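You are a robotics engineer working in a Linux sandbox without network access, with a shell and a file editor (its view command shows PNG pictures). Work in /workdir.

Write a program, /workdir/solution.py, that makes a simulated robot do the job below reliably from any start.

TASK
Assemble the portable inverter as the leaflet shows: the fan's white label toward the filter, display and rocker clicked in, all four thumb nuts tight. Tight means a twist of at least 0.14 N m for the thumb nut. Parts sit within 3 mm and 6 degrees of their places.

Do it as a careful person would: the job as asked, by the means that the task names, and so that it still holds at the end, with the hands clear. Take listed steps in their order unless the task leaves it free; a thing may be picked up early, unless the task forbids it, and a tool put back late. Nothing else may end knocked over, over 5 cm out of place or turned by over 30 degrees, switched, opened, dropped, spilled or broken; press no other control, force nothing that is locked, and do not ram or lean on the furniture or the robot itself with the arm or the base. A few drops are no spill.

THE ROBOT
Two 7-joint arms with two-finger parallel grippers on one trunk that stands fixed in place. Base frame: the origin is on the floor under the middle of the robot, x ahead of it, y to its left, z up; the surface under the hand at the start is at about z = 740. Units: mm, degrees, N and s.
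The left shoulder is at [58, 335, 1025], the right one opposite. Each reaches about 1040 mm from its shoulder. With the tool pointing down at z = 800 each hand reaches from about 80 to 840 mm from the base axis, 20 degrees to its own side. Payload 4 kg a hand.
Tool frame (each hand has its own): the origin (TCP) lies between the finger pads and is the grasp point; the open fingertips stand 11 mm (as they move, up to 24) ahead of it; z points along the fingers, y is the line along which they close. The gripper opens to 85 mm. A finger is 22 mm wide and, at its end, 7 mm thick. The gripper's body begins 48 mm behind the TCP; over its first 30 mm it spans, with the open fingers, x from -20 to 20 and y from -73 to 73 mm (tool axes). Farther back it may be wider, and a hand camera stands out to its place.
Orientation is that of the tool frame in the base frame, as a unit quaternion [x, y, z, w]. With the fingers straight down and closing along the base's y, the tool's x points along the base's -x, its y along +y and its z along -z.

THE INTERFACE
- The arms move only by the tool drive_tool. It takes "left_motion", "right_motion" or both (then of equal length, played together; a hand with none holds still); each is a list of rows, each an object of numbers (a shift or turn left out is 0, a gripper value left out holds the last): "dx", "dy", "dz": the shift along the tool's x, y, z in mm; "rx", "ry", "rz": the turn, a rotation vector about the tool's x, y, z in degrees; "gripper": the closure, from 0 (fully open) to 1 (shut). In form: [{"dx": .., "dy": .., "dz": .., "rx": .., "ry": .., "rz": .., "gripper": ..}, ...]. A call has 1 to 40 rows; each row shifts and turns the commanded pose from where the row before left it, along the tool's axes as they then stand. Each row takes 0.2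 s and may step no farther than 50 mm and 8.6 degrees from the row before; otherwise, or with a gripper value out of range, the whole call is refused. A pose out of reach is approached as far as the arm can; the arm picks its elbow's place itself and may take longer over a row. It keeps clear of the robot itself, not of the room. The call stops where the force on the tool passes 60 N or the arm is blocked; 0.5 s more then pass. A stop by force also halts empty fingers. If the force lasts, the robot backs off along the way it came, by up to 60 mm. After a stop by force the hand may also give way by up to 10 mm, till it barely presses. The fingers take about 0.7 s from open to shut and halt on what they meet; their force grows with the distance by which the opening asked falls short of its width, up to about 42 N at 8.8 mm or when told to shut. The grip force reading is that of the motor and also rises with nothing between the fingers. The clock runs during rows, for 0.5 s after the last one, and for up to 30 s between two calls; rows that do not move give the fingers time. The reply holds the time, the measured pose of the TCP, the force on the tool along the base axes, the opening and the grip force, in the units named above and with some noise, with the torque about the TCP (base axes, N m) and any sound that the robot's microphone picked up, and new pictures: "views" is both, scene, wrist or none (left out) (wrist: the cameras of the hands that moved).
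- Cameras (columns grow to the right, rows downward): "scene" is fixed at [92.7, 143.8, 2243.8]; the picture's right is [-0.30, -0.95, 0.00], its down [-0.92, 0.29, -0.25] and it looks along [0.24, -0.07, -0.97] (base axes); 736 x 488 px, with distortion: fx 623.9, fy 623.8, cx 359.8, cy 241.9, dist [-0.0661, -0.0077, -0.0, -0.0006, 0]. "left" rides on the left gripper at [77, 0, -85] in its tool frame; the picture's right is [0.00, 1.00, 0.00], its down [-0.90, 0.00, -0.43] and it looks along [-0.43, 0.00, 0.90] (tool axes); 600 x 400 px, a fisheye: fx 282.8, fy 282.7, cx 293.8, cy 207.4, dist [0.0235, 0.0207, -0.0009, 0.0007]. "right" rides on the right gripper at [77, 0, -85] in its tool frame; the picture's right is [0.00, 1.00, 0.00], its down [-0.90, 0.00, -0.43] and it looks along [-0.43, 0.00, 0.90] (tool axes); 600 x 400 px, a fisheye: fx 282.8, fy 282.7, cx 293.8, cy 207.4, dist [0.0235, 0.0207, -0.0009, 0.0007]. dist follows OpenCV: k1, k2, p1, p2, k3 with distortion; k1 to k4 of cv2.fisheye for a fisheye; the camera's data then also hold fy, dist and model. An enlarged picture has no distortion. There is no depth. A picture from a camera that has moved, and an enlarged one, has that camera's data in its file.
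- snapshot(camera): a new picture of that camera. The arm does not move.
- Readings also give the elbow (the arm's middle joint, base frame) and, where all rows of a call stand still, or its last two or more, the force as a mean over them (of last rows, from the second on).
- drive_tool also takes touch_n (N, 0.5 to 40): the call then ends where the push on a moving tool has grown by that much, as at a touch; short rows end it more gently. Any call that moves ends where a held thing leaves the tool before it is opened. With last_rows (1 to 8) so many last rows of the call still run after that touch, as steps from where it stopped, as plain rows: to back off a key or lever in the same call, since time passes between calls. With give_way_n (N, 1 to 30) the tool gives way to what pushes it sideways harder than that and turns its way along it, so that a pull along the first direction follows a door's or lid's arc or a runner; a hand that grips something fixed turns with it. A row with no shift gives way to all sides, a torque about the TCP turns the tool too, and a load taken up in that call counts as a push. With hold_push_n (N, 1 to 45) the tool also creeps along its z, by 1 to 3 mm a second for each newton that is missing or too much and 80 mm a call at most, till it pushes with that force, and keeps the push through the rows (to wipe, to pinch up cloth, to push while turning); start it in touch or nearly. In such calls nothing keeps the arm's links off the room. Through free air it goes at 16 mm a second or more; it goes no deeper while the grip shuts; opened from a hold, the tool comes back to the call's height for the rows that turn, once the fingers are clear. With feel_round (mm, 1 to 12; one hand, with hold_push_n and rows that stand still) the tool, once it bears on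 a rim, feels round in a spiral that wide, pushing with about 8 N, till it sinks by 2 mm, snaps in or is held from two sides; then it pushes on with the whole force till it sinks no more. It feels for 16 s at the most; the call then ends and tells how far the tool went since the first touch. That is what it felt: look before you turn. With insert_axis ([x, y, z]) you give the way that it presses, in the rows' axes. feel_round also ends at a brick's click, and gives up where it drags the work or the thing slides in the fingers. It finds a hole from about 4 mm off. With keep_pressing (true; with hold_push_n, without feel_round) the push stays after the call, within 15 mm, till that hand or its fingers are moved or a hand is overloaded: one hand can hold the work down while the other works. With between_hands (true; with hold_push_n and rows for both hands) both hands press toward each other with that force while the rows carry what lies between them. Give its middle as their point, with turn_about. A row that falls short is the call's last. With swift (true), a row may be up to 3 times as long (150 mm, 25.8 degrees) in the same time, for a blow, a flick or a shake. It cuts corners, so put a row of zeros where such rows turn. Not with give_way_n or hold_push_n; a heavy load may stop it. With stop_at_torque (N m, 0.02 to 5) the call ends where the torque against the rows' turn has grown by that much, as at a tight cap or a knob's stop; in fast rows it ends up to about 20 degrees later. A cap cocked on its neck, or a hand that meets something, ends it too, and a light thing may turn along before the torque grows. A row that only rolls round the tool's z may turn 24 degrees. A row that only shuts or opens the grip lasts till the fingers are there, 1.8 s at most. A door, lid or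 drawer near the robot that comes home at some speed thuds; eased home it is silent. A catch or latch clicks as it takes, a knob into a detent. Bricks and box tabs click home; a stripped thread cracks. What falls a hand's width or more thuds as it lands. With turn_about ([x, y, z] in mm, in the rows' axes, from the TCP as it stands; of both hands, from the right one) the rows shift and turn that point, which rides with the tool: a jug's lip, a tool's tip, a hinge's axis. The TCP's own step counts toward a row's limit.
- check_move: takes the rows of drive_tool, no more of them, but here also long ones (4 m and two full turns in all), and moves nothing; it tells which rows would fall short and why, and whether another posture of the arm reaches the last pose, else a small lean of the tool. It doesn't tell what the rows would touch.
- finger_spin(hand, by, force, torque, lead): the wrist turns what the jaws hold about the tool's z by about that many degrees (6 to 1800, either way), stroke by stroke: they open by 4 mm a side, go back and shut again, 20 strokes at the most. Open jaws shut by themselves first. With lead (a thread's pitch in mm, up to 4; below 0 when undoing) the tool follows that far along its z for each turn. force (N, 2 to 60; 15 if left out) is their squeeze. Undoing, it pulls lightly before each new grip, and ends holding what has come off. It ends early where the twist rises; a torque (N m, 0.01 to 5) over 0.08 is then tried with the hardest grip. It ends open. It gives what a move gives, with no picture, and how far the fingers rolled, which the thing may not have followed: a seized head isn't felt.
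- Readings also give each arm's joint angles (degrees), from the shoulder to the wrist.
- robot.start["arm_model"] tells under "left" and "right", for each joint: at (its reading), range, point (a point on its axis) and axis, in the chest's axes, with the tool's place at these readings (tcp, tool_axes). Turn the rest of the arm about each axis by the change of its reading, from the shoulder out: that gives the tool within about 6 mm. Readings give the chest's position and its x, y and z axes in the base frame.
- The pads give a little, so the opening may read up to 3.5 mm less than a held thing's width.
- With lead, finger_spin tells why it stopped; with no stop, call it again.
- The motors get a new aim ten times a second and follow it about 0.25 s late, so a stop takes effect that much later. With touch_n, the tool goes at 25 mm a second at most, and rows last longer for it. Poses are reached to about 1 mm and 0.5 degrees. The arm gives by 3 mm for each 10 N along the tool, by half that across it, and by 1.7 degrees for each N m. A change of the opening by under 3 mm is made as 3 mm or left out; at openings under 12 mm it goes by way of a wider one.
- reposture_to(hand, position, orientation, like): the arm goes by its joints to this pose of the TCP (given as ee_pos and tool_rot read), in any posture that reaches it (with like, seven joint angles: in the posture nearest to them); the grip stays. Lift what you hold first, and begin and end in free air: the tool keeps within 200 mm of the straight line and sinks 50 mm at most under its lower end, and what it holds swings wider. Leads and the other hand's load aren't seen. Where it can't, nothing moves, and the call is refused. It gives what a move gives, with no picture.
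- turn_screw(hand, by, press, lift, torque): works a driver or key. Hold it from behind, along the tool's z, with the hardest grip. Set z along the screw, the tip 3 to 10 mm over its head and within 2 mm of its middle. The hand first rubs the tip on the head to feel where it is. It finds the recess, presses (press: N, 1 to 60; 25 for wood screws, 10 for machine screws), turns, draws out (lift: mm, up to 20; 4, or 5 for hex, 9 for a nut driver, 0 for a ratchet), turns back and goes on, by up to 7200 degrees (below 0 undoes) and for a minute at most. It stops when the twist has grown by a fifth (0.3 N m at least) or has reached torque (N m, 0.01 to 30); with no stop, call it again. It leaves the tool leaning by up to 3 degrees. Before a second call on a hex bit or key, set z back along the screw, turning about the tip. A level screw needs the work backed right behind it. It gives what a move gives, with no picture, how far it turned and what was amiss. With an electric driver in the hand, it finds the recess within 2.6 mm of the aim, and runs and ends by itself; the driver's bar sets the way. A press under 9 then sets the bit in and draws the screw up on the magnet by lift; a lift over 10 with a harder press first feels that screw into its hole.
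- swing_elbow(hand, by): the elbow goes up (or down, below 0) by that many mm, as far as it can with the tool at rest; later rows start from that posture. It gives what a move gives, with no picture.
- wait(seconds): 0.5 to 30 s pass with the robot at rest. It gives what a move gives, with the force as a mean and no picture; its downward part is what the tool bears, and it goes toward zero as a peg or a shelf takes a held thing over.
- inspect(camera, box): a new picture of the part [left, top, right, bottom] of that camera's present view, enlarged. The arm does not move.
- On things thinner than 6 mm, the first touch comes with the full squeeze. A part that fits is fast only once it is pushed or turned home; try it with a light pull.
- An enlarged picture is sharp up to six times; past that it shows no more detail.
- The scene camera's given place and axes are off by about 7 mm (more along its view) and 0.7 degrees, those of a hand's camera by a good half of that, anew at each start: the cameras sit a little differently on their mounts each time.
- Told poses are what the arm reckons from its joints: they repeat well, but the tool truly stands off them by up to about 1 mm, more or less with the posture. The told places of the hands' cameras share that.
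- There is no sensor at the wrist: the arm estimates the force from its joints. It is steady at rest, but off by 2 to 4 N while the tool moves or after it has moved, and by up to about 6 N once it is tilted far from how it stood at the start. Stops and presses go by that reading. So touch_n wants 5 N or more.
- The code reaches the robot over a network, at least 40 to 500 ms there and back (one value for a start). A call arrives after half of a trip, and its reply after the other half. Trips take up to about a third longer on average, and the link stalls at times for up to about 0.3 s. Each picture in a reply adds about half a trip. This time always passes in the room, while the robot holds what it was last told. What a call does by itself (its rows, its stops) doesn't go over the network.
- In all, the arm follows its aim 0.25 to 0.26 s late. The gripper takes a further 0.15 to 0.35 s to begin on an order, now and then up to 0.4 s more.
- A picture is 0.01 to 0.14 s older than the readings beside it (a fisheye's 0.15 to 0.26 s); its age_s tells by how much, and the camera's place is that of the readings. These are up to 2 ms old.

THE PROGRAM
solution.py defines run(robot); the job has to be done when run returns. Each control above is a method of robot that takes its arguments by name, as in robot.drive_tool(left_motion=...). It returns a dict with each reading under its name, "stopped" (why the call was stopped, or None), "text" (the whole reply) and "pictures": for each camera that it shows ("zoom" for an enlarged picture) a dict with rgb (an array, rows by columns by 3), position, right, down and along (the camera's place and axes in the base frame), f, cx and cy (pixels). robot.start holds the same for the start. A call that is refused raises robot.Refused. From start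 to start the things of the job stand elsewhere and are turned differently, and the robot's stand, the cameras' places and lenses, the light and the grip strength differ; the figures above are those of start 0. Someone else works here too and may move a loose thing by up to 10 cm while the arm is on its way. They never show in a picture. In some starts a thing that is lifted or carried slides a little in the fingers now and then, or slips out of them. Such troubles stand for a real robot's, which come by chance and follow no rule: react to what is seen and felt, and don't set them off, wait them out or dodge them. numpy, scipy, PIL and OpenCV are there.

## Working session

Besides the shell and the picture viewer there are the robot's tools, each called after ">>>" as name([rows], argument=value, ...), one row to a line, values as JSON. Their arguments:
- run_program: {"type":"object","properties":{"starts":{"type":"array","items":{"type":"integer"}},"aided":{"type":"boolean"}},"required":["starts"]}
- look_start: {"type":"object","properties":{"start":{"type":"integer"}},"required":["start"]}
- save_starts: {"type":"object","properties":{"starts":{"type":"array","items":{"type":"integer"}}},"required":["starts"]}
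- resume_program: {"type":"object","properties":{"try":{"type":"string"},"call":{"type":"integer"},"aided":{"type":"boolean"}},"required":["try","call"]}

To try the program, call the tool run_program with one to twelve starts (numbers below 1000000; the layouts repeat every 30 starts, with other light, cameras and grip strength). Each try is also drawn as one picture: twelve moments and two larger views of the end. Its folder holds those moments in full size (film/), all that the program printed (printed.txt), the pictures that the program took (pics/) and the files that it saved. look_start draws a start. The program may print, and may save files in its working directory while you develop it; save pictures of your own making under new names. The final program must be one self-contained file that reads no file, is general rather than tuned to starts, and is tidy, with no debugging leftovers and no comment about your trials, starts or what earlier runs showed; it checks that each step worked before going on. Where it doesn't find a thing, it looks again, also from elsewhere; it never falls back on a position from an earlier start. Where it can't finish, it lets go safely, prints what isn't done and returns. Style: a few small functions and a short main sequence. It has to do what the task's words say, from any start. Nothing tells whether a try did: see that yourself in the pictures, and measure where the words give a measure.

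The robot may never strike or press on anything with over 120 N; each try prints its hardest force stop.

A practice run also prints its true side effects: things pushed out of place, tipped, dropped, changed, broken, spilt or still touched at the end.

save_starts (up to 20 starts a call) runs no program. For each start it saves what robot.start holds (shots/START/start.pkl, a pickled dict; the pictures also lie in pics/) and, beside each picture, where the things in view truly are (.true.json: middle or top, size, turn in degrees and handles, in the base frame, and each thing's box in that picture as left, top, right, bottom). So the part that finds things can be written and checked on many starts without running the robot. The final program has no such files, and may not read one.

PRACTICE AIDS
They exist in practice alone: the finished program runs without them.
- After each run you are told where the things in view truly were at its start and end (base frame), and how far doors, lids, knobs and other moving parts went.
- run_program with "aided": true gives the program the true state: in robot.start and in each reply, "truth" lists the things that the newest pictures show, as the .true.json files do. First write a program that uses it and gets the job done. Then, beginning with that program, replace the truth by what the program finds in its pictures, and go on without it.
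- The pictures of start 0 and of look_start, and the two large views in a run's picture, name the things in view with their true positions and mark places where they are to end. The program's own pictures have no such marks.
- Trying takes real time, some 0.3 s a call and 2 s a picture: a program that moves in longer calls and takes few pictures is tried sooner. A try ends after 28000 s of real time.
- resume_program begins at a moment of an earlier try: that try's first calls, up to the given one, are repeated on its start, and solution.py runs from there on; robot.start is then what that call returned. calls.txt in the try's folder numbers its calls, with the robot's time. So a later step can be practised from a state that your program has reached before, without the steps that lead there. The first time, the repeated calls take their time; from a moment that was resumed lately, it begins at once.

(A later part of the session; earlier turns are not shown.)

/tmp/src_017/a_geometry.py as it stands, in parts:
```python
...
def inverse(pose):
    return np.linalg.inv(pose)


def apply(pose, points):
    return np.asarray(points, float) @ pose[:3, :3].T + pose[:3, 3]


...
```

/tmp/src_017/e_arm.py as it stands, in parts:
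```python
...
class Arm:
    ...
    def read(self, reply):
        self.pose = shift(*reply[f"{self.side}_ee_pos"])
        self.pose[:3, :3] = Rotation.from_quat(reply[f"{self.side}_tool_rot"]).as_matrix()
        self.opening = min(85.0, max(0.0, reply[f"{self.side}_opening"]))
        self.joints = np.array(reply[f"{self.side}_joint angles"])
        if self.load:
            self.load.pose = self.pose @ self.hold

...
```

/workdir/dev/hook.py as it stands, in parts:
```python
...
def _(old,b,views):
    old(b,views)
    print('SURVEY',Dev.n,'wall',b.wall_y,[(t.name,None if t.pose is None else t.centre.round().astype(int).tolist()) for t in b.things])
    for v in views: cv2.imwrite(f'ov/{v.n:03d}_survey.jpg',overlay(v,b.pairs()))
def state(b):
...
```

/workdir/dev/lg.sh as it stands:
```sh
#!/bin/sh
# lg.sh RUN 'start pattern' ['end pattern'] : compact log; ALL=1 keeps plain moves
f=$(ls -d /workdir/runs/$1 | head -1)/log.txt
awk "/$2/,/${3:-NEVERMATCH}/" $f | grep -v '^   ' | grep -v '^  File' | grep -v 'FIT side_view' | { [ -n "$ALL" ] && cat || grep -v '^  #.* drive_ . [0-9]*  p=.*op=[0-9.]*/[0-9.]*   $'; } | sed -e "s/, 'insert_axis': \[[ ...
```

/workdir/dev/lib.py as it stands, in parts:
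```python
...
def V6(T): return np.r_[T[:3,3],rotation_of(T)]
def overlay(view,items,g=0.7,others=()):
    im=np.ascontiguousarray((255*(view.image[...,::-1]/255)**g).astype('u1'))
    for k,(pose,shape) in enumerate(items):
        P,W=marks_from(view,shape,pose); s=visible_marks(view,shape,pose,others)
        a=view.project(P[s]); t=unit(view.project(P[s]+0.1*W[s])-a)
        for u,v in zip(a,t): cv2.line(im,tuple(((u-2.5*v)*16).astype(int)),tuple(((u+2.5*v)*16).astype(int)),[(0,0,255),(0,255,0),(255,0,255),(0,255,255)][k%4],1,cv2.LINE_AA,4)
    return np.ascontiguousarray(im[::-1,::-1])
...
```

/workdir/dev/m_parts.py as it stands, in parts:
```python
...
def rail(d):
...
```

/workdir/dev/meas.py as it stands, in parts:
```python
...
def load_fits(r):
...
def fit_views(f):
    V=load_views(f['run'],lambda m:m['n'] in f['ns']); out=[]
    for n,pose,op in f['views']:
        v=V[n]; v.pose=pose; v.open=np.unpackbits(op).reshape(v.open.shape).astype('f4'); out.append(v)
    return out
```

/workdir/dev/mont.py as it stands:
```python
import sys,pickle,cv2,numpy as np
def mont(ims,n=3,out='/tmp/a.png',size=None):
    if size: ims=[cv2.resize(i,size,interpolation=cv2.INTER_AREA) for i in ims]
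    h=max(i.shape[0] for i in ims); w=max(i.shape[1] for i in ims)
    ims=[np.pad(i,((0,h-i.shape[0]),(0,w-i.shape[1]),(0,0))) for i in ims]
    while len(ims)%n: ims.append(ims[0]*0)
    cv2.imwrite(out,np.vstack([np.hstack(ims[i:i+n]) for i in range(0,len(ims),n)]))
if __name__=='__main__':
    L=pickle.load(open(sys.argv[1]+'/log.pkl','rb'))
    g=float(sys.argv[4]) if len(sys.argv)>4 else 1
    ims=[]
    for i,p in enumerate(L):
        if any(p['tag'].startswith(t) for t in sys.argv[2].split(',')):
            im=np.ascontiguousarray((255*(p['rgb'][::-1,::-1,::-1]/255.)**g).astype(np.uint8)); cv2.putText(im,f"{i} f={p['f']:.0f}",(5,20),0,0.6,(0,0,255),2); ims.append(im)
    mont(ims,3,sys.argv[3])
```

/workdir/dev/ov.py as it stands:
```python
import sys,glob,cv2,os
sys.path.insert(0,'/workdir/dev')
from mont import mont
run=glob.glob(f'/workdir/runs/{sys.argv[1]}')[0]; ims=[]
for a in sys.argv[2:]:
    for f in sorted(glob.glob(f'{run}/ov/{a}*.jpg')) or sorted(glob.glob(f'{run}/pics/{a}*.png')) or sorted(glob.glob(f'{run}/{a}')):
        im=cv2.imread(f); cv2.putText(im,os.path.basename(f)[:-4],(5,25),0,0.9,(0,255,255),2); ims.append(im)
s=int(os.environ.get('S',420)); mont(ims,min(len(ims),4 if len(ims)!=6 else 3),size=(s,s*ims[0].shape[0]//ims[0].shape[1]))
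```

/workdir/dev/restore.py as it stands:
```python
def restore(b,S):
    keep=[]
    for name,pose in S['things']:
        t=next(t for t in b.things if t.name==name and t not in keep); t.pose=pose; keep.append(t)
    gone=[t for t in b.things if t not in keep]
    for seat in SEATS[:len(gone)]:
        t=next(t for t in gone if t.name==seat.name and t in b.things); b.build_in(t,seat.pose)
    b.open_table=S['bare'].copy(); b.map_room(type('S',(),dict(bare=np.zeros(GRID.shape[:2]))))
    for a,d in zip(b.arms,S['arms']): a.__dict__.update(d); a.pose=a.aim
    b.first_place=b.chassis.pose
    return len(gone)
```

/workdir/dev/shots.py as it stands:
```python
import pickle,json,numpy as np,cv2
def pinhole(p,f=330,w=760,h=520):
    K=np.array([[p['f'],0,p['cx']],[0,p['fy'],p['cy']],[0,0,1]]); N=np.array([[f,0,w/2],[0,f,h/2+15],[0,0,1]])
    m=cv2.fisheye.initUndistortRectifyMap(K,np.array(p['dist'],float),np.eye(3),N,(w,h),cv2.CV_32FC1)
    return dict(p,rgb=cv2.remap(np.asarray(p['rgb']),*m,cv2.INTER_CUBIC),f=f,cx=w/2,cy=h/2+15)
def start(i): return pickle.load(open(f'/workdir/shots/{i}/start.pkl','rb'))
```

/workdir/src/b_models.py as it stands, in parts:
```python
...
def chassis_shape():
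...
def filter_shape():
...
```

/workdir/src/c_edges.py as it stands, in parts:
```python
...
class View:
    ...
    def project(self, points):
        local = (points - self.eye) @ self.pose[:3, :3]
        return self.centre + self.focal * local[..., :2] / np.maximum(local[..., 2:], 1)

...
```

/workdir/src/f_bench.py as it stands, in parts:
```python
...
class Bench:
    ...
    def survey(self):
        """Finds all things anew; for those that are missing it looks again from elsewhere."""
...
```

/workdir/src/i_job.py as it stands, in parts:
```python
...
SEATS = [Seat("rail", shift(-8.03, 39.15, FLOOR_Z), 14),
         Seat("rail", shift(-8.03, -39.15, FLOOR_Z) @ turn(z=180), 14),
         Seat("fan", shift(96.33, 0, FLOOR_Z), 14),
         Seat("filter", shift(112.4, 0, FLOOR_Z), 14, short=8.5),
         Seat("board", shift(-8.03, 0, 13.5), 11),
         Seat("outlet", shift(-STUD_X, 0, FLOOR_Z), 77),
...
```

```bash
cd /workdir && ALL=1 W=130 dev/lg.sh '019*' '#' | grep -B1 TOUCH | grep -v '^--'; ALL=1 W=130 dev/lg.sh '019*' '#' | tail -9; ls runs/019*/ov | tr '\n' ' '; S=400 python dev/ov.py '019*' '*c81' '*c73' '*c69' '*c60'
```

```text
 #7 t=485.5 drive_ r 8 {'hold_push_n': 6} p=[485.4, -389.6, 752.1] F=[0.1, 1.2, 6.1] op=84.0/2.7 
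TOUCH 85 84.0 12.10 11.31
 #12 t=492.7 drive_ r 8 {'hold_push_n': 6} p=[484.4, -390.4, 755.1] F=[-0.7, 2.2, 5.7] op=78.8/2.4 
TOUCH 78 78.8 15.10 13.31
 #17 t=499.5 drive_ r 8 {'hold_push_n': 6} p=[485.4, -390.1, 756.3] F=[0.0, 1.2, 5.6] op=73.9/1.6 
TOUCH 73 73.7 16.29 15.06
 #22 t=506.1 drive_ r 8 {'hold_push_n': 6} p=[484.5, -390.3, 759.1] F=[-0.7, 0.0, 5.4] op=65.6/1.0 
TOUCH 65 65.6 19.10 17.45
 #29 t=516.8 drive_ r 8 {'hold_push_n': 5} p=[423.6, -330.0, 752.6] F=[0.1, 0.8, 5.1] op=85.6/0.7 
 #30 t=517.8 drive_ r 1 p=[424.9, -329.0, 753.4] F=[-0.5, 1.8, 8.3] op=82.5/3.4 
 #33 t=520.2 drive_ r 1 p=[425.7, -328.0, 754.6] F=[0.7, 5.2, 8.9] op=78.8/5.5 
 #36 t=522.6 drive_ r 1 p=[426.5, -327.0, 755.5] F=[1.9, 4.6, 12.0] op=75.7/6.2 
 #39 t=525.2 drive_ r 1 p=[427.0, -326.9, 758.3] F=[0.3, 5.9, 17.1] op=70.4/17.7 
 #42 t=527.8 drive_ r 1 p=[426.3, -328.6, 760.6] F=[-1.7, 3.5, 22.2] op=65.6/25.9 
 #45 t=530.4 drive_ r 10 p=[424.5, -329.6, 771.4] F=[0.9, 1.1, 0.3] op=56.8/0.1 STOP stopped in row 5 (right hand): the held thing
 #46 t=532.1 drive_ r 6 p=[426.0, -329.1, 800.7] F=[0.0, 0.0, 0.8] op=60.1/0.1 
== END call=48 t=533.2 real=53 cpu=1
32_c81.jpg 35_c77.jpg 38_c73.jpg 41_c69.jpg 44_c60.jpg 48_up.jpg 
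```

View /tmp/a.png

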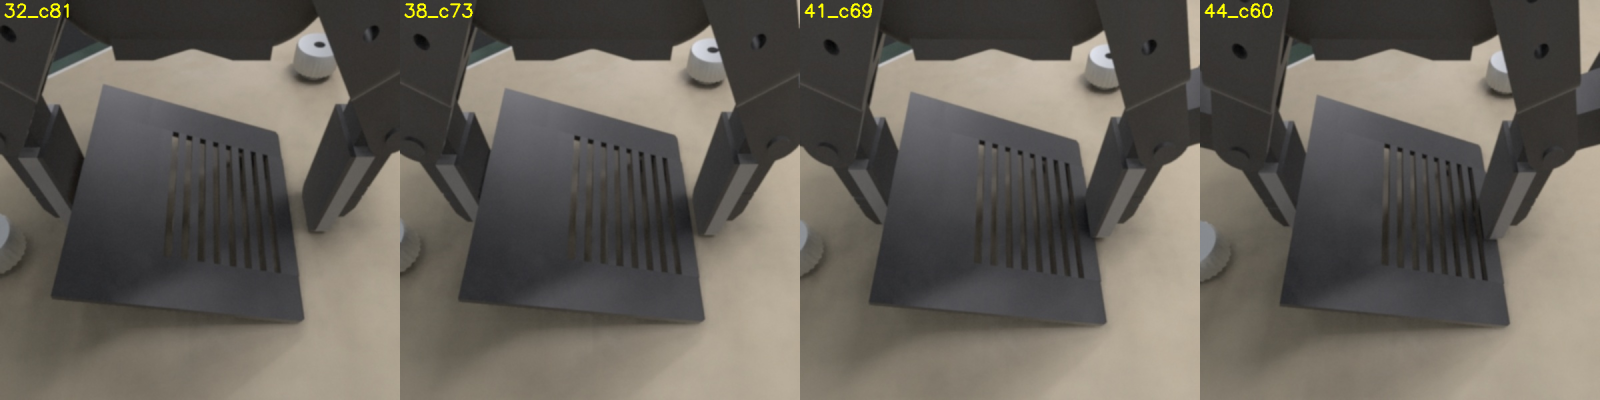

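```bash
cd /workdir && ALL=1 W=170 dev/lg.sh '018*197' 'STEP 2' 'NEVER' | grep -B12 'left the tool' | grep -v '^TAKE\|FIT refit chassis' | cut -c1-170; grep 'left the tool' runs/018_start197/log.txt | sed 's/.*STOP//' | cut -c1-330; cat > dev/slides.py <<'EOF'
import sys,glob,re,numpy as np
for f in sorted(glob.glob('/workdir/runs/'+sys.argv[1]+'/log.txt')):
    o=[]; held=False; n=0; pushed=False
    for l in open(f):
        if m:=re.match(r'  #(\d+) .* op=([\d.]+)/([\d.]+)',l):
            h=float(m[3])>25 and float(m[2])>1
            if h and not held: n+=1; pushed=False
            held=h; pushed|='hold_push' in l or 'STOP' in l
        if (m:=re.match(r'  FIT refit (\w+) v\[(\d+).*s=(\S+) .* d=\[(.*)\]',l)) and held and m[1]!='chassis' and not pushed and float(m[3])>0.55:
            d=np.array(m[4].split(),float)
            if np.abs(d[:3]).max()>2 or np.abs(d[3:5]).max()>2.5: o.append(f'{m[1]}@{m[2]}({",".join("%.0f"%x for x in d)})')
    print(f.split('start')[1][:-8],n,' '.join(o))
EOF
python dev/slides.py '01[78]*'
```

```text
== STEP 2 fan call=148 t=306.1 real=424 cpu=51
 #149 t=309.2 drive_ l 4 p=[540.8, 86.8, 899.9] F=[-0.4, 0.1, -0.5] op=60.1/0.1 
 #150 t=321.4 repost l p=[417.8, 1.8, 901.2] F=[0.4, 0.7, -0.2] op=60.1/0.0 [ 49 28 -1 101 19 45 110] 
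 #151 t=322.9 drive_ l 4 p=[412.9, -73.8, 901.0] F=[0.6, -0.2, -0.1] op=60.1/0.0 
 FIT refit fan v[153] s=0.88 c=0.93 n=[132] d=[ 0. -0.14 0. 0. 0. -0.12]
 #154 t=326.3 drive_ l 1 p=[412.9, -73.8, 901.2] F=[0.4, -0.3, -0.1] op=28.9/0.1 
 #155 t=327.9 drive_ l 4 p=[412.7, -74.0, 837.0] F=[-0.1, 0.6, 1.3] op=28.9/0.0 
 FIT refit fan v[157] s=0.81 c=0.97 n=[132] d=[-0.13 0.04 0. 0. 0. 0.03]
 #158 t=330.7 drive_ l 1 p=[414.0, -73.5, 834.0] F=[0.6, 0.5, 0.8] op=28.9/0.0 
 #159 t=332.9 drive_ l 7 T8.0 p=[420.7, -72.8, 810.0] F=[-0.1, 0.9, 0.5] op=28.9/0.0 
 #160 t=334.3 drive_ l 1 p=[420.2, -72.9, 809.5] F=[-0.5, 1.4, 0.6] op=19.5/32.2 
 #161 t=335.8 drive_ l 5 p=[419.9, -73.4, 842.2] F=[0.4, 0.7, 0.9] op=9.9/0.1 STOP stopped in row 5 (left hand): the held thing left the tool
--
 #261 t=550.0 drive_ l 3 p=[506.2, 179.1, 902.0] F=[-0.8, 0.7, 0.8] op=60.1/0.0 
 #262 t=556.5 repost l p=[553.3, -164.0, 898.5] F=[-0.1, 1.0, -0.2] op=60.1/0.0 [ 45 66 3 21 -3 93 -52] 
 FIT refit filter v[264] s=0.82 c=1.00 n=[32] d=[ 0.16 -0.3 0. 0. 0. 0.06]
 #265 t=559.9 drive_ l 1 p=[553.2, -164.2, 899.0] F=[0.0, 0.7, 0.3] op=12.5/0.2 
 #266 t=561.3 drive_ l 3 p=[552.5, -164.4, 853.0] F=[1.3, 0.8, 0.8] op=12.5/0.0 
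 FIT refit filter v[268] s=0.76 c=1.00 n=[48] d=[-0.16 0.09 0. 0. 0. 0.12]
 #269 t=564.0 drive_ l 1 p=[552.5, -164.4, 848.8] F=[1.2, 0.9, 0.1] op=12.5/0.0 
 #270 t=566.2 drive_ l 7 T8.0 p=[552.4, -164.0, 823.4] F=[0.6, 0.5, 1.2] op=12.5/0.1 
 #271 t=567.8 drive_ l 1 p=[552.5, -164.1, 823.8] F=[0.6, 0.6, 1.4] op=3.9/33.0 
 #272 t=569.6 drive_ l 5 p=[553.0, -164.2, 858.7] F=[0.6, 0.4, 0.3] op=3.9/33.1 
 #273 t=571.2 drive_ l 4 p=[549.2, -152.0, 956.9] F=[0.3, -0.2, 0.8] op=3.9/32.7 
HEARD 'thud' ['stopped', 'text', 'time_s', 'chest position', 'chest axes', 'heard', 'stopped (left hand)', 'pictures']
 #274 t=574.2 repost l p=[583.4, 66.3, 969.9] F=[1.3, 3.9, 0.0] op=0.0/29.3 [ 26 41 -1 60 1 78 -28] STOP stopped (left hand): the held thing left the tool
 stopped in row 5 (left hand): the held thing left the tool; the commanded pose is now the measured one stopped in row 5 (left hand): the held thing left the tool; the commanded pose is now the measured one
 stopped (left hand): the held thing left the tool; the commanded pose is now the measured one heard: thud | stopped (left hand): the held thing left the tool; the commanded pose is now the measured one
153 10 
154 16 
156 6 board@276(1,0,-8,-1,-6,-0)
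172 6 rail@178(-0,-0,-2,-1,1,-0) fan@216(1,-2,-0,0,-1,0) filter@253(-4,3,-2,-0,-0,-0)
181 17 
182 14 
183 15 
185 17 fan@203(1,0,-5,2,-1,0) outlet@341(-0,-1,-6,1,0,-0) louvre@399(2,0,-0,-0,0,-0) louvre@399(2,1,-0,-0,-0,0)
186 6 
187 11 
188 23 filter@195(0,-2,0,0,-0,-0) louvre@400(-0,-3,-1,-6,0,4)
193 17 rail@106(-2,0,1,0,0,-0) louvre@330(2,1,1,2,0,-2) cover@443(2,-0,-1,-1,-1,-0)
197 5 
202 11 rail@192(0,-0,2,0,-1,0)
203 18 
206 6 
```

```bash
cd /workdir && ls runs/016_start141/ov | tr '\n' ' ' | sed 's/_survey.jpg//g'; ls runs/018_start197/ov | grep -E '^[34]' | tr '\n' ' ' | sed 's/_survey.jpg//g'; python - <<'EOF'
import sys,cv2,glob
sys.path.insert(0,'dev')
from mont import mont
a=sorted(glob.glob('runs/016_start141/ov/*survey.jpg')); b=sorted(glob.glob('runs/018_start197/film/*'))
print(b[-3:])
ims=[cv2.imread('runs/016_start141/ov/052_survey.jpg'),cv2.imread(sorted(glob.glob('runs/018_start197/ov/28*survey.jpg'))[-1]),cv2.imread(sorted(glob.glob('runs/018_start197/ov/1[89]*survey.jpg'))[0])]
mont(ims,3,size=(520,520))
EOF
```

```text
005 008 011 025 028 031 045 048 052 055 059 062 065 069 072 075 080_chassis.jpg 084_chassis.jpg 092_chassis.jpg 301 304 308 311 315 318 341 344 347 350 353 356 360 363 367 370 374 377 380 384 387 390 394 397 405 408 411 415 418 421 425 428 432 435 438 441 444 447 450 453 457 460 ['runs/018_start197/film/09_672s.png', 'runs/018_start197/film/10_932s.png', 'runs/018_start197/film/11_1015s.png']
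```

View /tmp/a.png

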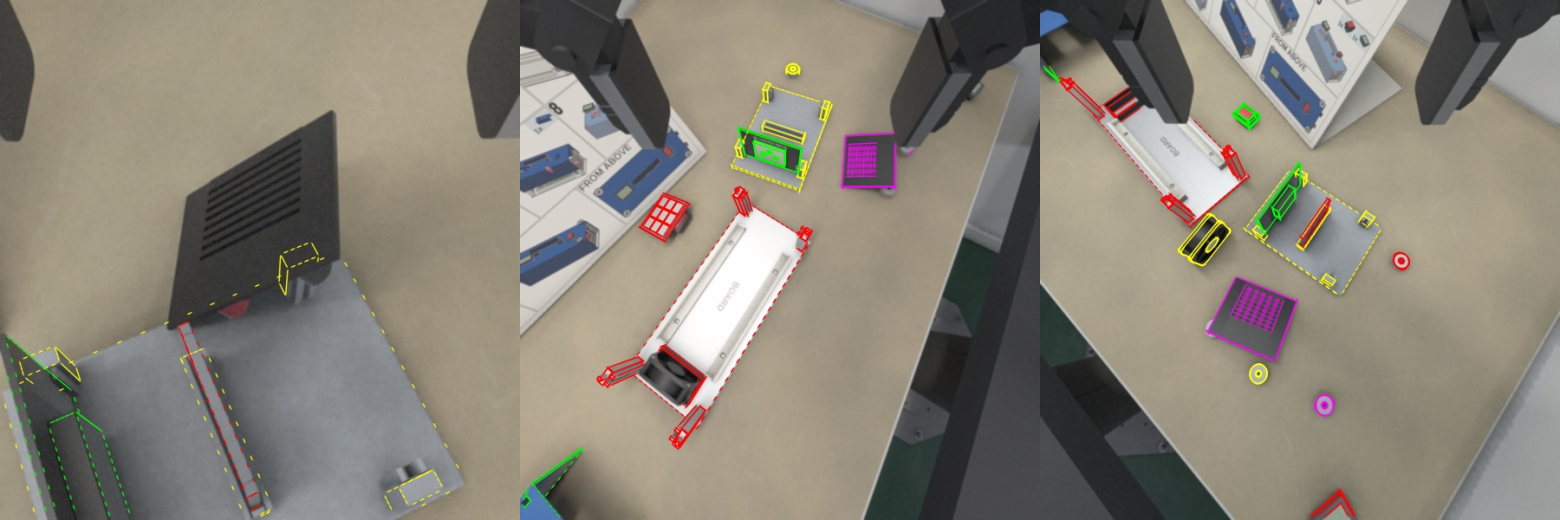

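```bash
cd /workdir && awk '/#274 /,0' runs/018_start197/log.txt | grep 'check filter\|check rocker\|Trouble\|SURVEY' | cut -c1-50 | head -24 | tr '\n' ';' | sed 's/  */ /g'; python - <<'EOF'
import sys,cv2,glob
sys.path.insert(0,'dev')
from mont import mont
f=['183/ov/373_display','203/ov/484_chassis','188/ov/578_chassis','182/ov/516_nut','188/ov/900_nut','193/ov/540_rocker']
f+=['202/ov/'+x.split('/')[-1][:-4] for x in sorted(glob.glob('runs/018_start202/ov/1[45]*rail.jpg'))[:2]]
print(f); mont([cv2.imread(f'runs/018_start{x}.jpg') for x in f],4,size=(400,400))
EOF
W=150 dev/lg.sh '018*202' 'STEP 1' | grep -m1 -B3 -A5 ERROR
```

```text
Trouble: the filter slipped from the fingers; check rocker [622. 35. 751.] 0.13; check filter [ 553. -166. 777.] 0.36; check filter [640. 40. 755.] 0.41; check filter [226. 33. 742.] 0.12; check filter [ 221. -220. 740.] 0.21; check filter [222. 5. 740.] 0.19; check filter [813. -86. 742.] 0.16; check rocker [613. 35. 751.] 0.30; check rocker [ 318. -416. 751.] 0.07; check rocker [450. 428. 751.] 0.08; check rocker [460. 459. 751.] 0.07; check rocker [463. 477. 751.] 0.06; check filter [ 553. -166. 777.] 0.36; check filter [640. 40. 755.] 0.41; check filter [226. 33. 742.] 0.12; check filter [ 221. -220. 740.] 0.21; check filter [222. 5. 740.] 0.19; check filter [813. -86. 742.] 0.16; check filter [639. 40. 755.] 0.50; check rocker [ 318. -416. 751.] 0.07; check rocker [450. 428. 751.] 0.08; check rocker [460. 459. 751.] 0.07; check rocker [463. 477. 751.] 0.06;['183/ov/373_display', '203/ov/484_chassis', '188/ov/578_chassis', '182/ov/516_nut', '188/ov/900_nut', '193/ov/540_rocker', '202/ov/140_rail', '202/ov/149_rail']
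 #144 t=280.0 drive_ l 6 T10 p=[619.7, 187.0, 772.0] F=[1.0, 0.1, 0.4] op=16.0/38.4 
HEIGHT rail True [ 0.16 0.13 -0.26 -0.2 0.16 -0.2 ] hold [ 0.39 0.07 -1.03 0.08 0.36 -0.07]
 FIT refit rail v[149, 151] s=0.78 c=0.99 n=[119, 165] d=[ 0.32 0.09 2.37 1.13 -1.44 0.26]
ERROR rail 0.62 3.17
 #155 t=295.0 drive_ l 8 {'hold_push_n': 10} p=[620.9, 187.8, 787.8] F=[0.2, 3.1, 9.5] op=9.7/0.5 
 #156 t=297.3 drive_ l 8 {'hold_push_n': 30} p=[621.3, 187.7, 787.7] F=[-5.3, 4.9, 29.9] op=10.1/3.4 
 FIT refit rail v[161, 163] s=0.77 c=1.00 n=[121, 162] d=[-0.12 -0.36 0.15 -0.05 -0.07 -0.1 ]
ERROR rail 0.44 3.36
 #167 t=311.8 drive_ l 8 {'hold_push_n': 10} p=[620.6, 187.0, 787.5] F=[-2.8, 3.2, 10.3] op=10.4/2.1 
```

View /tmp/a.png

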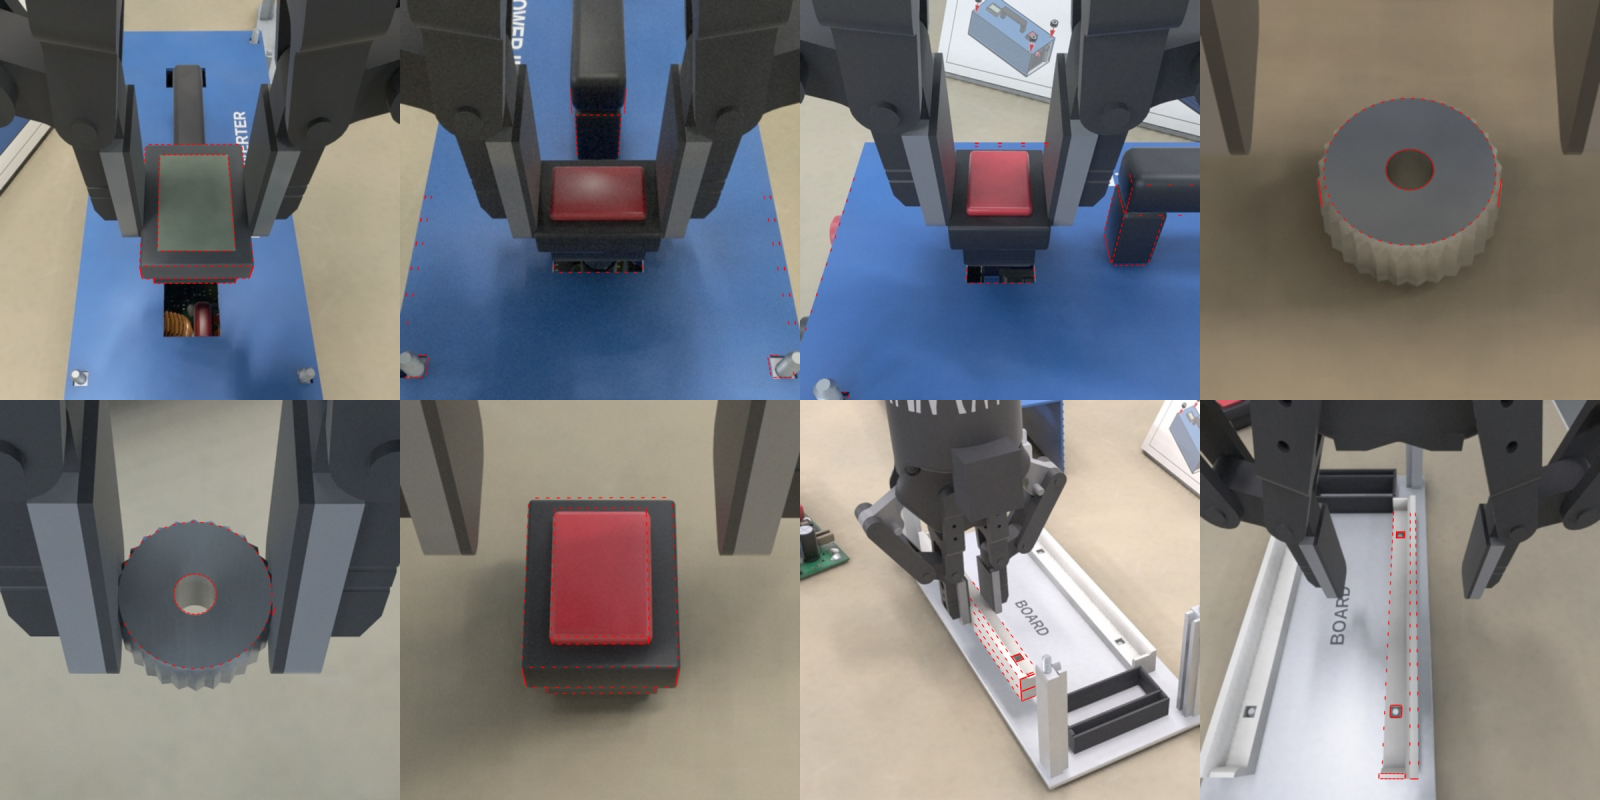

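```bash
cd /workdir && for r in 181 188; do ALL=1 W=125 dev/lg.sh "018*$r" 'STEP 3' 'HEIGHT' | tail -13 | grep -v 'T8.0\|chassis'; done; ALL=1 W=125 dev/lg.sh '018*187' 'STEP 3' 'Trouble' | grep -A14 -B3 -m1 HEIGHT | grep -v 'op=60'; python dev/sum.py '018*' '017*' | grep -o 'filter@[^|]*' | cut -c1-90 | grep H;  python - <<'EOF'
import sys,cv2,glob
sys.path.insert(0,'dev')
from mont import mont
f=sorted(glob.glob('runs/018_start187/ov/[12]*filter.jpg'))[-17:-9]
f=[x for x in sorted(glob.glob('runs/018_start187/ov/[12]*filter.jpg')) if 184<int(x.split('/')[-1][:3])<210]+[x for x in sorted(glob.glob('runs/018_start188/ov/[12]*filter.jpg')) if 194<int(x.split('/')[-1][:3])<204]
print([x[-14:-11] for x in f]); mont([cv2.imread(x) for x in f],4,size=(400,400))
EOF
```

```text
 #194 t=406.2 drive_ r 3 p=[652.3, 91.3, 925.4] F=[0.3, -0.1, 2.3] op=3.9/39.6 
 FIT refit filter v[197, 199] s=0.84 c=0.99 n=[19, 159] d=[ 0.52 0.01 -0.48 0.2 -0.64 0.18]
 FIT refit filter v[202, 204] s=0.85 c=1.00 n=[20, 159] d=[-0.11 0.4 -0.23 0.13 -0.01 0.06]
 #206 t=426.1 drive_ r 7 T10 p=[652.5, 91.6, 837.4] F=[0.1, -0.8, 6.5] op=3.9/39.2 
 #207 t=427.5 drive_ r 1 T10 p=[652.5, 91.7, 837.4] F=[0.1, -0.7, 6.4] op=3.9/40.1 
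 #208 t=428.7 drive_ r 1 T10 p=[653.0, 91.7, 836.7] F=[-0.6, -0.9, 7.0] op=3.9/39.5 
 #209 t=432.1 drive_ r 8 {'hold_push_n': 20, 'feel_round': 3} p=[652.9, 93.6, 825.6] F=[-0.1, -1.2, 2.6] op=3.9/39.7 STOP sto
HEIGHT filter True [-1.82 0.19 -0.06 0.1 -0.12 0.2 ] hold [ 0.36 0.36 -0.75 0.16 -0.45 -0.14]
 FIT refit filter v[201, 203] s=0.83 c=0.75 n=[25, 196] d=[ 0.33 -0.76 0.47 0.22 -0.15 0.15]
 FIT refit filter v[206, 208] s=0.84 c=0.93 n=[20, 196] d=[ 0.11 -0.51 -0.13 -0.05 0.17 -0.14]
 FIT refit filter v[211, 213] s=0.84 c=0.92 n=[21, 196] d=[-0.19 0.3 -0.3 0.02 0.09 0.16]
 #215 t=363.4 drive_ r 7 T10 p=[554.7, 191.2, 838.5] F=[1.3, -0.4, 5.7] op=4.1/39.4 
 #216 t=364.2 drive_ r 1 T10 p=[554.9, 191.5, 838.5] F=[1.7, 0.2, 5.4] op=4.1/38.8 
 #217 t=365.0 drive_ r 1 T10 p=[555.0, 191.4, 838.5] F=[2.0, 0.6, 6.4] op=4.1/39.0 
 #218 t=381.8 drive_ r 8 {'hold_push_n': 20, 'feel_round': 3} p=[552.4, 195.1, 837.2] F=[-2.1, 0.2, 10.8] op=4.1/38.5 the rig
HEIGHT filter False [-6.02 -0.6 12.84 0.59 0.45 -0.48] hold [ 0.46 -3.14 0.04 0.24 -0.17 0.02]
 #186 t=285.4 drive_ r 7 T10 p=[540.3, 14.3, 831.9] F=[-2.0, 1.0, 3.5] op=4.0/33.6 
 #187 t=286.2 drive_ r 1 T10 p=[540.2, 14.2, 831.7] F=[-2.4, 0.9, 3.4] op=4.0/33.7 
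 #188 t=286.9 drive_ r 1 T10 p=[540.4, 14.3, 831.5] F=[-3.5, 0.4, 4.1] op=4.0/33.8 
HEIGHT filter True [-0.78 -0.37 9.21 -0.2 -0.1 -0.09] hold [-0.65 -0.71 0.59 -0.89 0.74 -0.62]
 #189 t=289.0 drive_ r 1 p=[540.4, 14.2, 831.4] F=[-1.1, -0.2, 0.4] op=12.8/0.1 
 #190 t=290.2 drive_ r 3 p=[540.3, 15.2, 859.8] F=[0.2, -1.3, -1.7] op=12.8/0.0 
 FIT refit filter v[193, 195] s=0.79 c=1.00 n=[67, 71] d=[0.49 0.3 0. 0.65 0.09 0.73]
ERROR filter 0.34 9.33
 #197 t=296.8 drive_ r 1 p=[541.0, 13.5, 850.6] F=[-0.1, 0.3, 0.1] op=0.0/30.6 
 #198 t=298.2 drive_ r 4 p=[540.5, 13.3, 839.9] F=[-0.3, 1.7, -1.0] op=0.0/30.5 
 #199 t=300.3 drive_ r 8 {'hold_push_n': 10} p=[541.8, 14.4, 829.4] F=[-1.1, -0.1, 9.4] op=0.0/28.1 
 #200 t=302.4 drive_ r 8 {'hold_push_n': 30} p=[542.7, 16.5, 829.2] F=[-4.8, -2.3, 29.4] op=0.0/27.6 
 #201 t=304.2 drive_ r 6 p=[539.5, 9.5, 838.7] F=[0.0, 1.0, -2.0] op=0.0/30.9 
 #202 t=305.4 drive_ r 3 p=[540.3, 13.6, 850.8] F=[0.4, -0.3, -2.2] op=0.0/30.3 
 #203 t=307.3 drive_ r 1 p=[540.3, 13.5, 850.8] F=[0.5, -0.1, -2.0] op=59.9/0.1 
 FIT refit filter v[205, 207] s=0.66 c=0.89 n=[72, 46] d=[-2.51 -2.01 -5.82 0.5 0.82 0.69]
filter@173 [r3 t15] !feel H(-1.8,0.2,-0.1) E(0.5,0.0) 
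filter@162 [r3 t0] H(-0.2,0.2,8.9) E(0.5,9.2) E(0.2,0.3) 
filter@151 [r3 t0] H(-0.1,0.2,8.4) E(0.0,8.1) E(0.1,0.2) 
filter@221 [r3 t0] H(-0.2,0.0,8.2) E(0.7,7.6) E(0.3,0.4) 
filter@185 [r3 t0] H(-0.6,0.4,8.7) E(0.7,8.5) E(0.7,0.1) 
filter@153 [r3 t0] H(-0.8,-0.4,9.2) E(0.3,9.3) E(3.4,3.6) [l60 t44] !something is in the w
filter@169 [r3 t0] H(0.3,0.2,7.5) E(0.2,7.3) E(1.2,0.3) 
filter@398 !the filter is not in sight <WHERE persist>mount>fetch> 
filter@461 !the filter is not in sight <WHERE persist>mount>fetch> 
filter@172 [r3 t0] H(-0.1,0.1,7.7) E(0.2,7.2) E(0.8,0.8) 
filter@160 [r3 t0] H(0.2,0.6,9.6) E(0.1,9.6) E(2.3,0.2) 
filter@186 [r3 t0] H(-0.0,0.1,8.7) E(0.3,8.8) E(1.0,0.0) 
filter@165 [r3 t0] H(0.8,-0.3,9.3) E(0.8,8.5) E(0.4,0.1) 
filter@201 [r3 t0] !feel H(2.3,-2.0,7.1) E(1.3,8.8) E(0.4,0.1) 
filter@235 [r3 t15] !feel !NOT-IN(2.8,3.3,10.8) !feel H(-0.6,-0.4,10.5) E(0.9,9.4) E(2.6,-
filter@363 !no hand gets at the filter and its place <WHERE persist>mount>fetch> 
filter@385 !no hand gets at the filter and its place <WHERE persist>mount>fetch> 
filter@409 !no hand gets at the filter and its place <WHERE persist>mount>fetch> 
['193', '195', '205', '207', '195', '197', '201', '203']
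```

View /tmp/a.png

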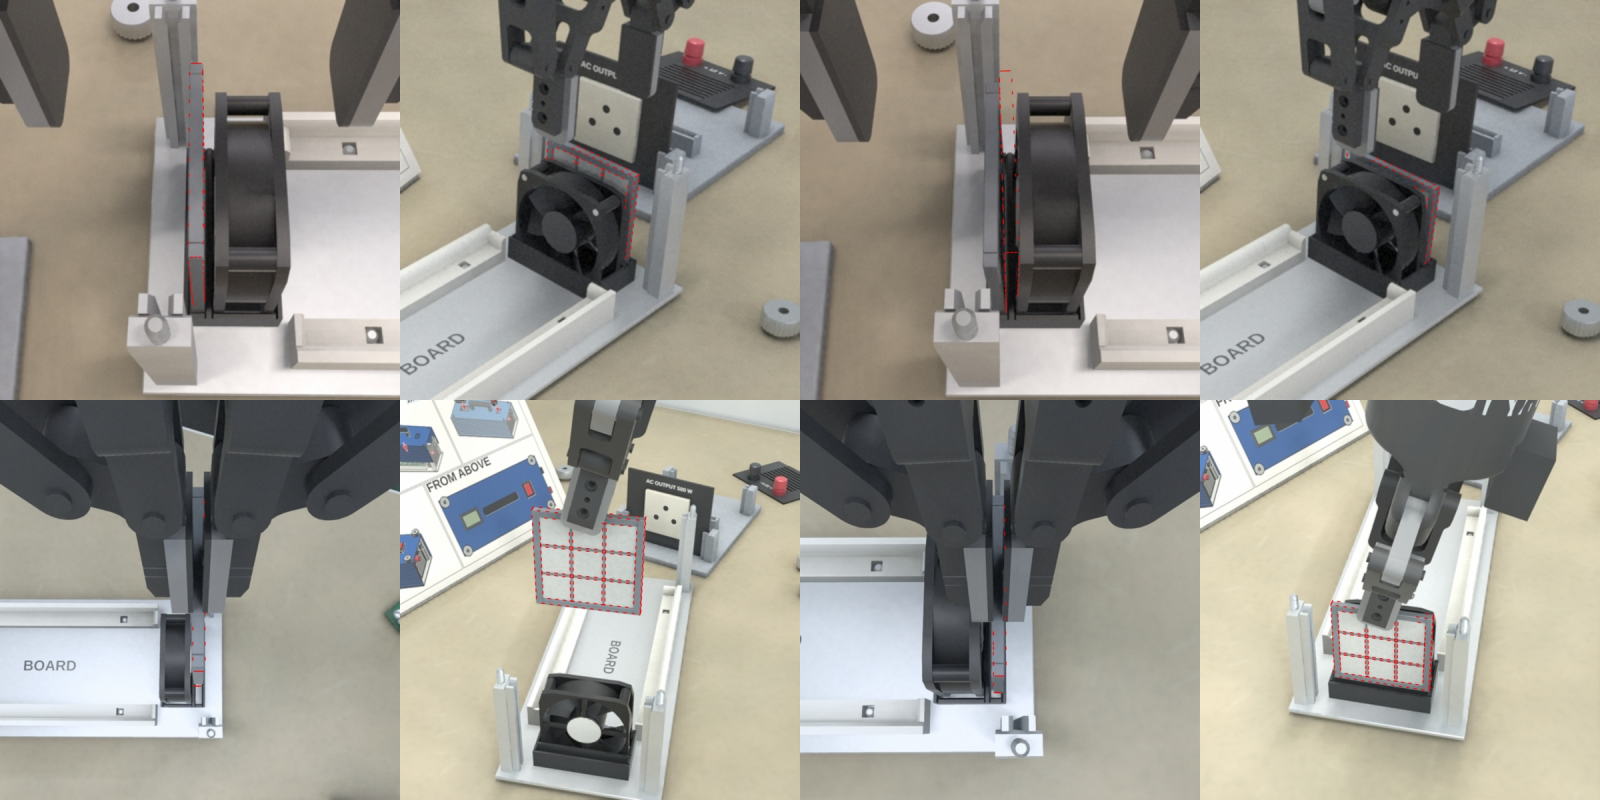

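```bash
cd /workdir && cat > /tmp/t.py <<'EOF'
exec(open('/workdir/dev/lib.py').read())
ims=[]
for r,n in (('018*188',211),('018*181',202)):
    F=load_fits(r); f=[f for f in F if f['ns'][0]==n and f['name']=='filter'][0]; V=fit_views(f); ch=f['others'][0][0]
    for v in V:
        im=overlay(v,[(f['found'],filter_shape()),(ch,chassis_shape())],g=0.5); c=(599-v.project(apply(ch,(112.4,0,20)))).astype(int); h=100
        c=np.clip(c,h,600-h); ims.append(cv2.resize(im[c[1]-h:c[1]+h,c[0]-h:c[0]+h],(400,400),interpolation=cv2.INTER_CUBIC))
    print(V6(inverse(ch@SEATS[3].pose)@f['found']))
mont(ims,4,size=(400,400))
EOF
python /tmp/t.py; awk '/STEP 3/,/STEP 4/' runs/018_start188/log.txt | grep 'chassis\|#21[4-8]\|#23[5-9]\|#24[0-9]' | cut -c1-135 | sed 's/  */ /g' | head -30
```

```text
[   0.3     0.77   18.01   -0.03   -0.26 -179.97]
[ -0.6    0.38  18.62   0.31  -0.01 179.84]
 FIT refit chassis v[193] s=0.83 c=0.97 n=[364] d=[ 1.48 -0.14 0. 0. -0. -0.41]
 FIT side_view chassis v[197] s=0.85 c=0.96 n=[477] d=[-2.42 0.77 -0.01 -0. 0. 0.35]
 FIT refit chassis v[201] s=0.68 c=1.00 n=[109] d=[-1.02 0.35 -0. 0. -0. -0. ]
 FIT side_view chassis v[203] s=0.84 c=1.00 n=[335] d=[-1.48 0.45 -0. -0. 0. 0.32]
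 FIT refit chassis v[206] s=0.70 c=1.00 n=[108] d=[ 0.15 0.37 -0. 0. -0. -0. ]
 FIT side_view chassis v[208] s=0.83 c=0.98 n=[335] d=[-1.67 0. -0. -0. 0. 0.31]
 FIT refit chassis v[211] s=0.67 c=1.00 n=[112] d=[ 0.14 -0.22 0. 0. -0. -0. ]
 FIT side_view chassis v[213] s=0.84 c=0.99 n=[336] d=[-1.79 0.25 -0. -0. 0. 0.31]
 #214 t=361.4 drive_ r 1 {'touch_n': 8.0} p=[554.4, 190.5, 842.5] F=[0.7, 0.0, 0.6] op=4.1/38.7 
 #215 t=363.4 drive_ r 7 {'touch_n': 10} p=[554.7, 191.2, 838.5] F=[1.3, -0.4, 5.7] op=4.1/39.4 
 #216 t=364.2 drive_ r 1 {'touch_n': 10} p=[554.9, 191.5, 838.5] F=[1.7, 0.2, 5.4] op=4.1/38.8 
 #217 t=365.0 drive_ r 1 {'touch_n': 10} p=[555.0, 191.4, 838.5] F=[2.0, 0.6, 6.4] op=4.1/39.0 
 #218 t=381.8 drive_ r 8 {'hold_push_n': 20, 'insert_axis': [-0.2524821501814293, 0.0013266197371979817, 0.9676006427859765], 'feel_ro
 FIT refit chassis v[223] s=0.82 c=0.97 n=[362] d=[ 0.72 -0.77 0. 0. -0. -0.08]
 FIT side_view chassis v[227] s=0.85 c=0.96 n=[478] d=[-2.37 1.11 -0.01 -0. 0. 0.43]
 FIT refit chassis v[231] s=0.70 c=0.99 n=[106] d=[-0.78 0.86 -0. 0. -0. -0. ]
 FIT side_view chassis v[233] s=0.84 c=0.99 n=[334] d=[-1.68 0.26 -0. -0. 0. 0.39]
 FIT refit chassis v[236] s=0.69 c=1.00 n=[107] d=[-0.07 -0.08 0. 0. -0. -0. ]
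 FIT side_view chassis v[238] s=0.83 c=0.99 n=[334] d=[-1.57 0.28 -0. -0. 0. 0.39]
 #239 t=402.6 drive_ r 1 {'touch_n': 8.0} p=[554.9, 189.6, 842.0] F=[-0.2, 0.0, 0.1] op=4.1/39.0 
 #240 t=404.6 drive_ r 7 {'touch_n': 10} p=[555.9, 190.8, 837.3] F=[-0.2, -1.1, 8.1] op=4.1/38.5 
 #241 t=405.4 drive_ r 1 {'touch_n': 10} p=[556.1, 191.0, 837.3] F=[1.0, -0.2, 7.3] op=4.1/38.7 
 #242 t=406.1 drive_ r 1 {'touch_n': 10} p=[556.1, 191.3, 837.3] F=[-0.2, -1.3, 9.4] op=4.1/39.4 
 #243 t=422.9 drive_ r 8 {'hold_push_n': 20, 'insert_axis': [-0.25633649772673295, 0.028822829748380695, 0.9661577740816909], 'feel_ro
 #244 t=424.8 drive_ r 6 p=[557.1, 194.0, 956.9] F=[1.8, 0.2, -0.5] op=4.1/39.0 
 #245 t=425.6 drive_ r 1 p=[554.2, 195.2, 957.9] F=[1.7, -0.8, 0.4] op=4.1/39.0 
 #246 t=430.6 repost r p=[430.5, -3.6, 958.8] F=[0.3, -0.7, 1.2] op=4.1/38.8 [ 32 23 -2 97 -14 51 51] 
 #249 t=434.1 drive_ r 8 p=[431.1, -3.6, 843.0] F=[1.8, -0.4, 2.9] op=4.1/38.7 
 FIT refit chassis v[270] s=0.84 c=0.94 n=[445] d=[-0.63 0.07 -0. -0. 0. 0.5 ]
 FIT side_view chassis v[274] s=0.74 c=0.98 n=[302] d=[ 2.17 -4.09 0.01 0. -0. -0.62]
```

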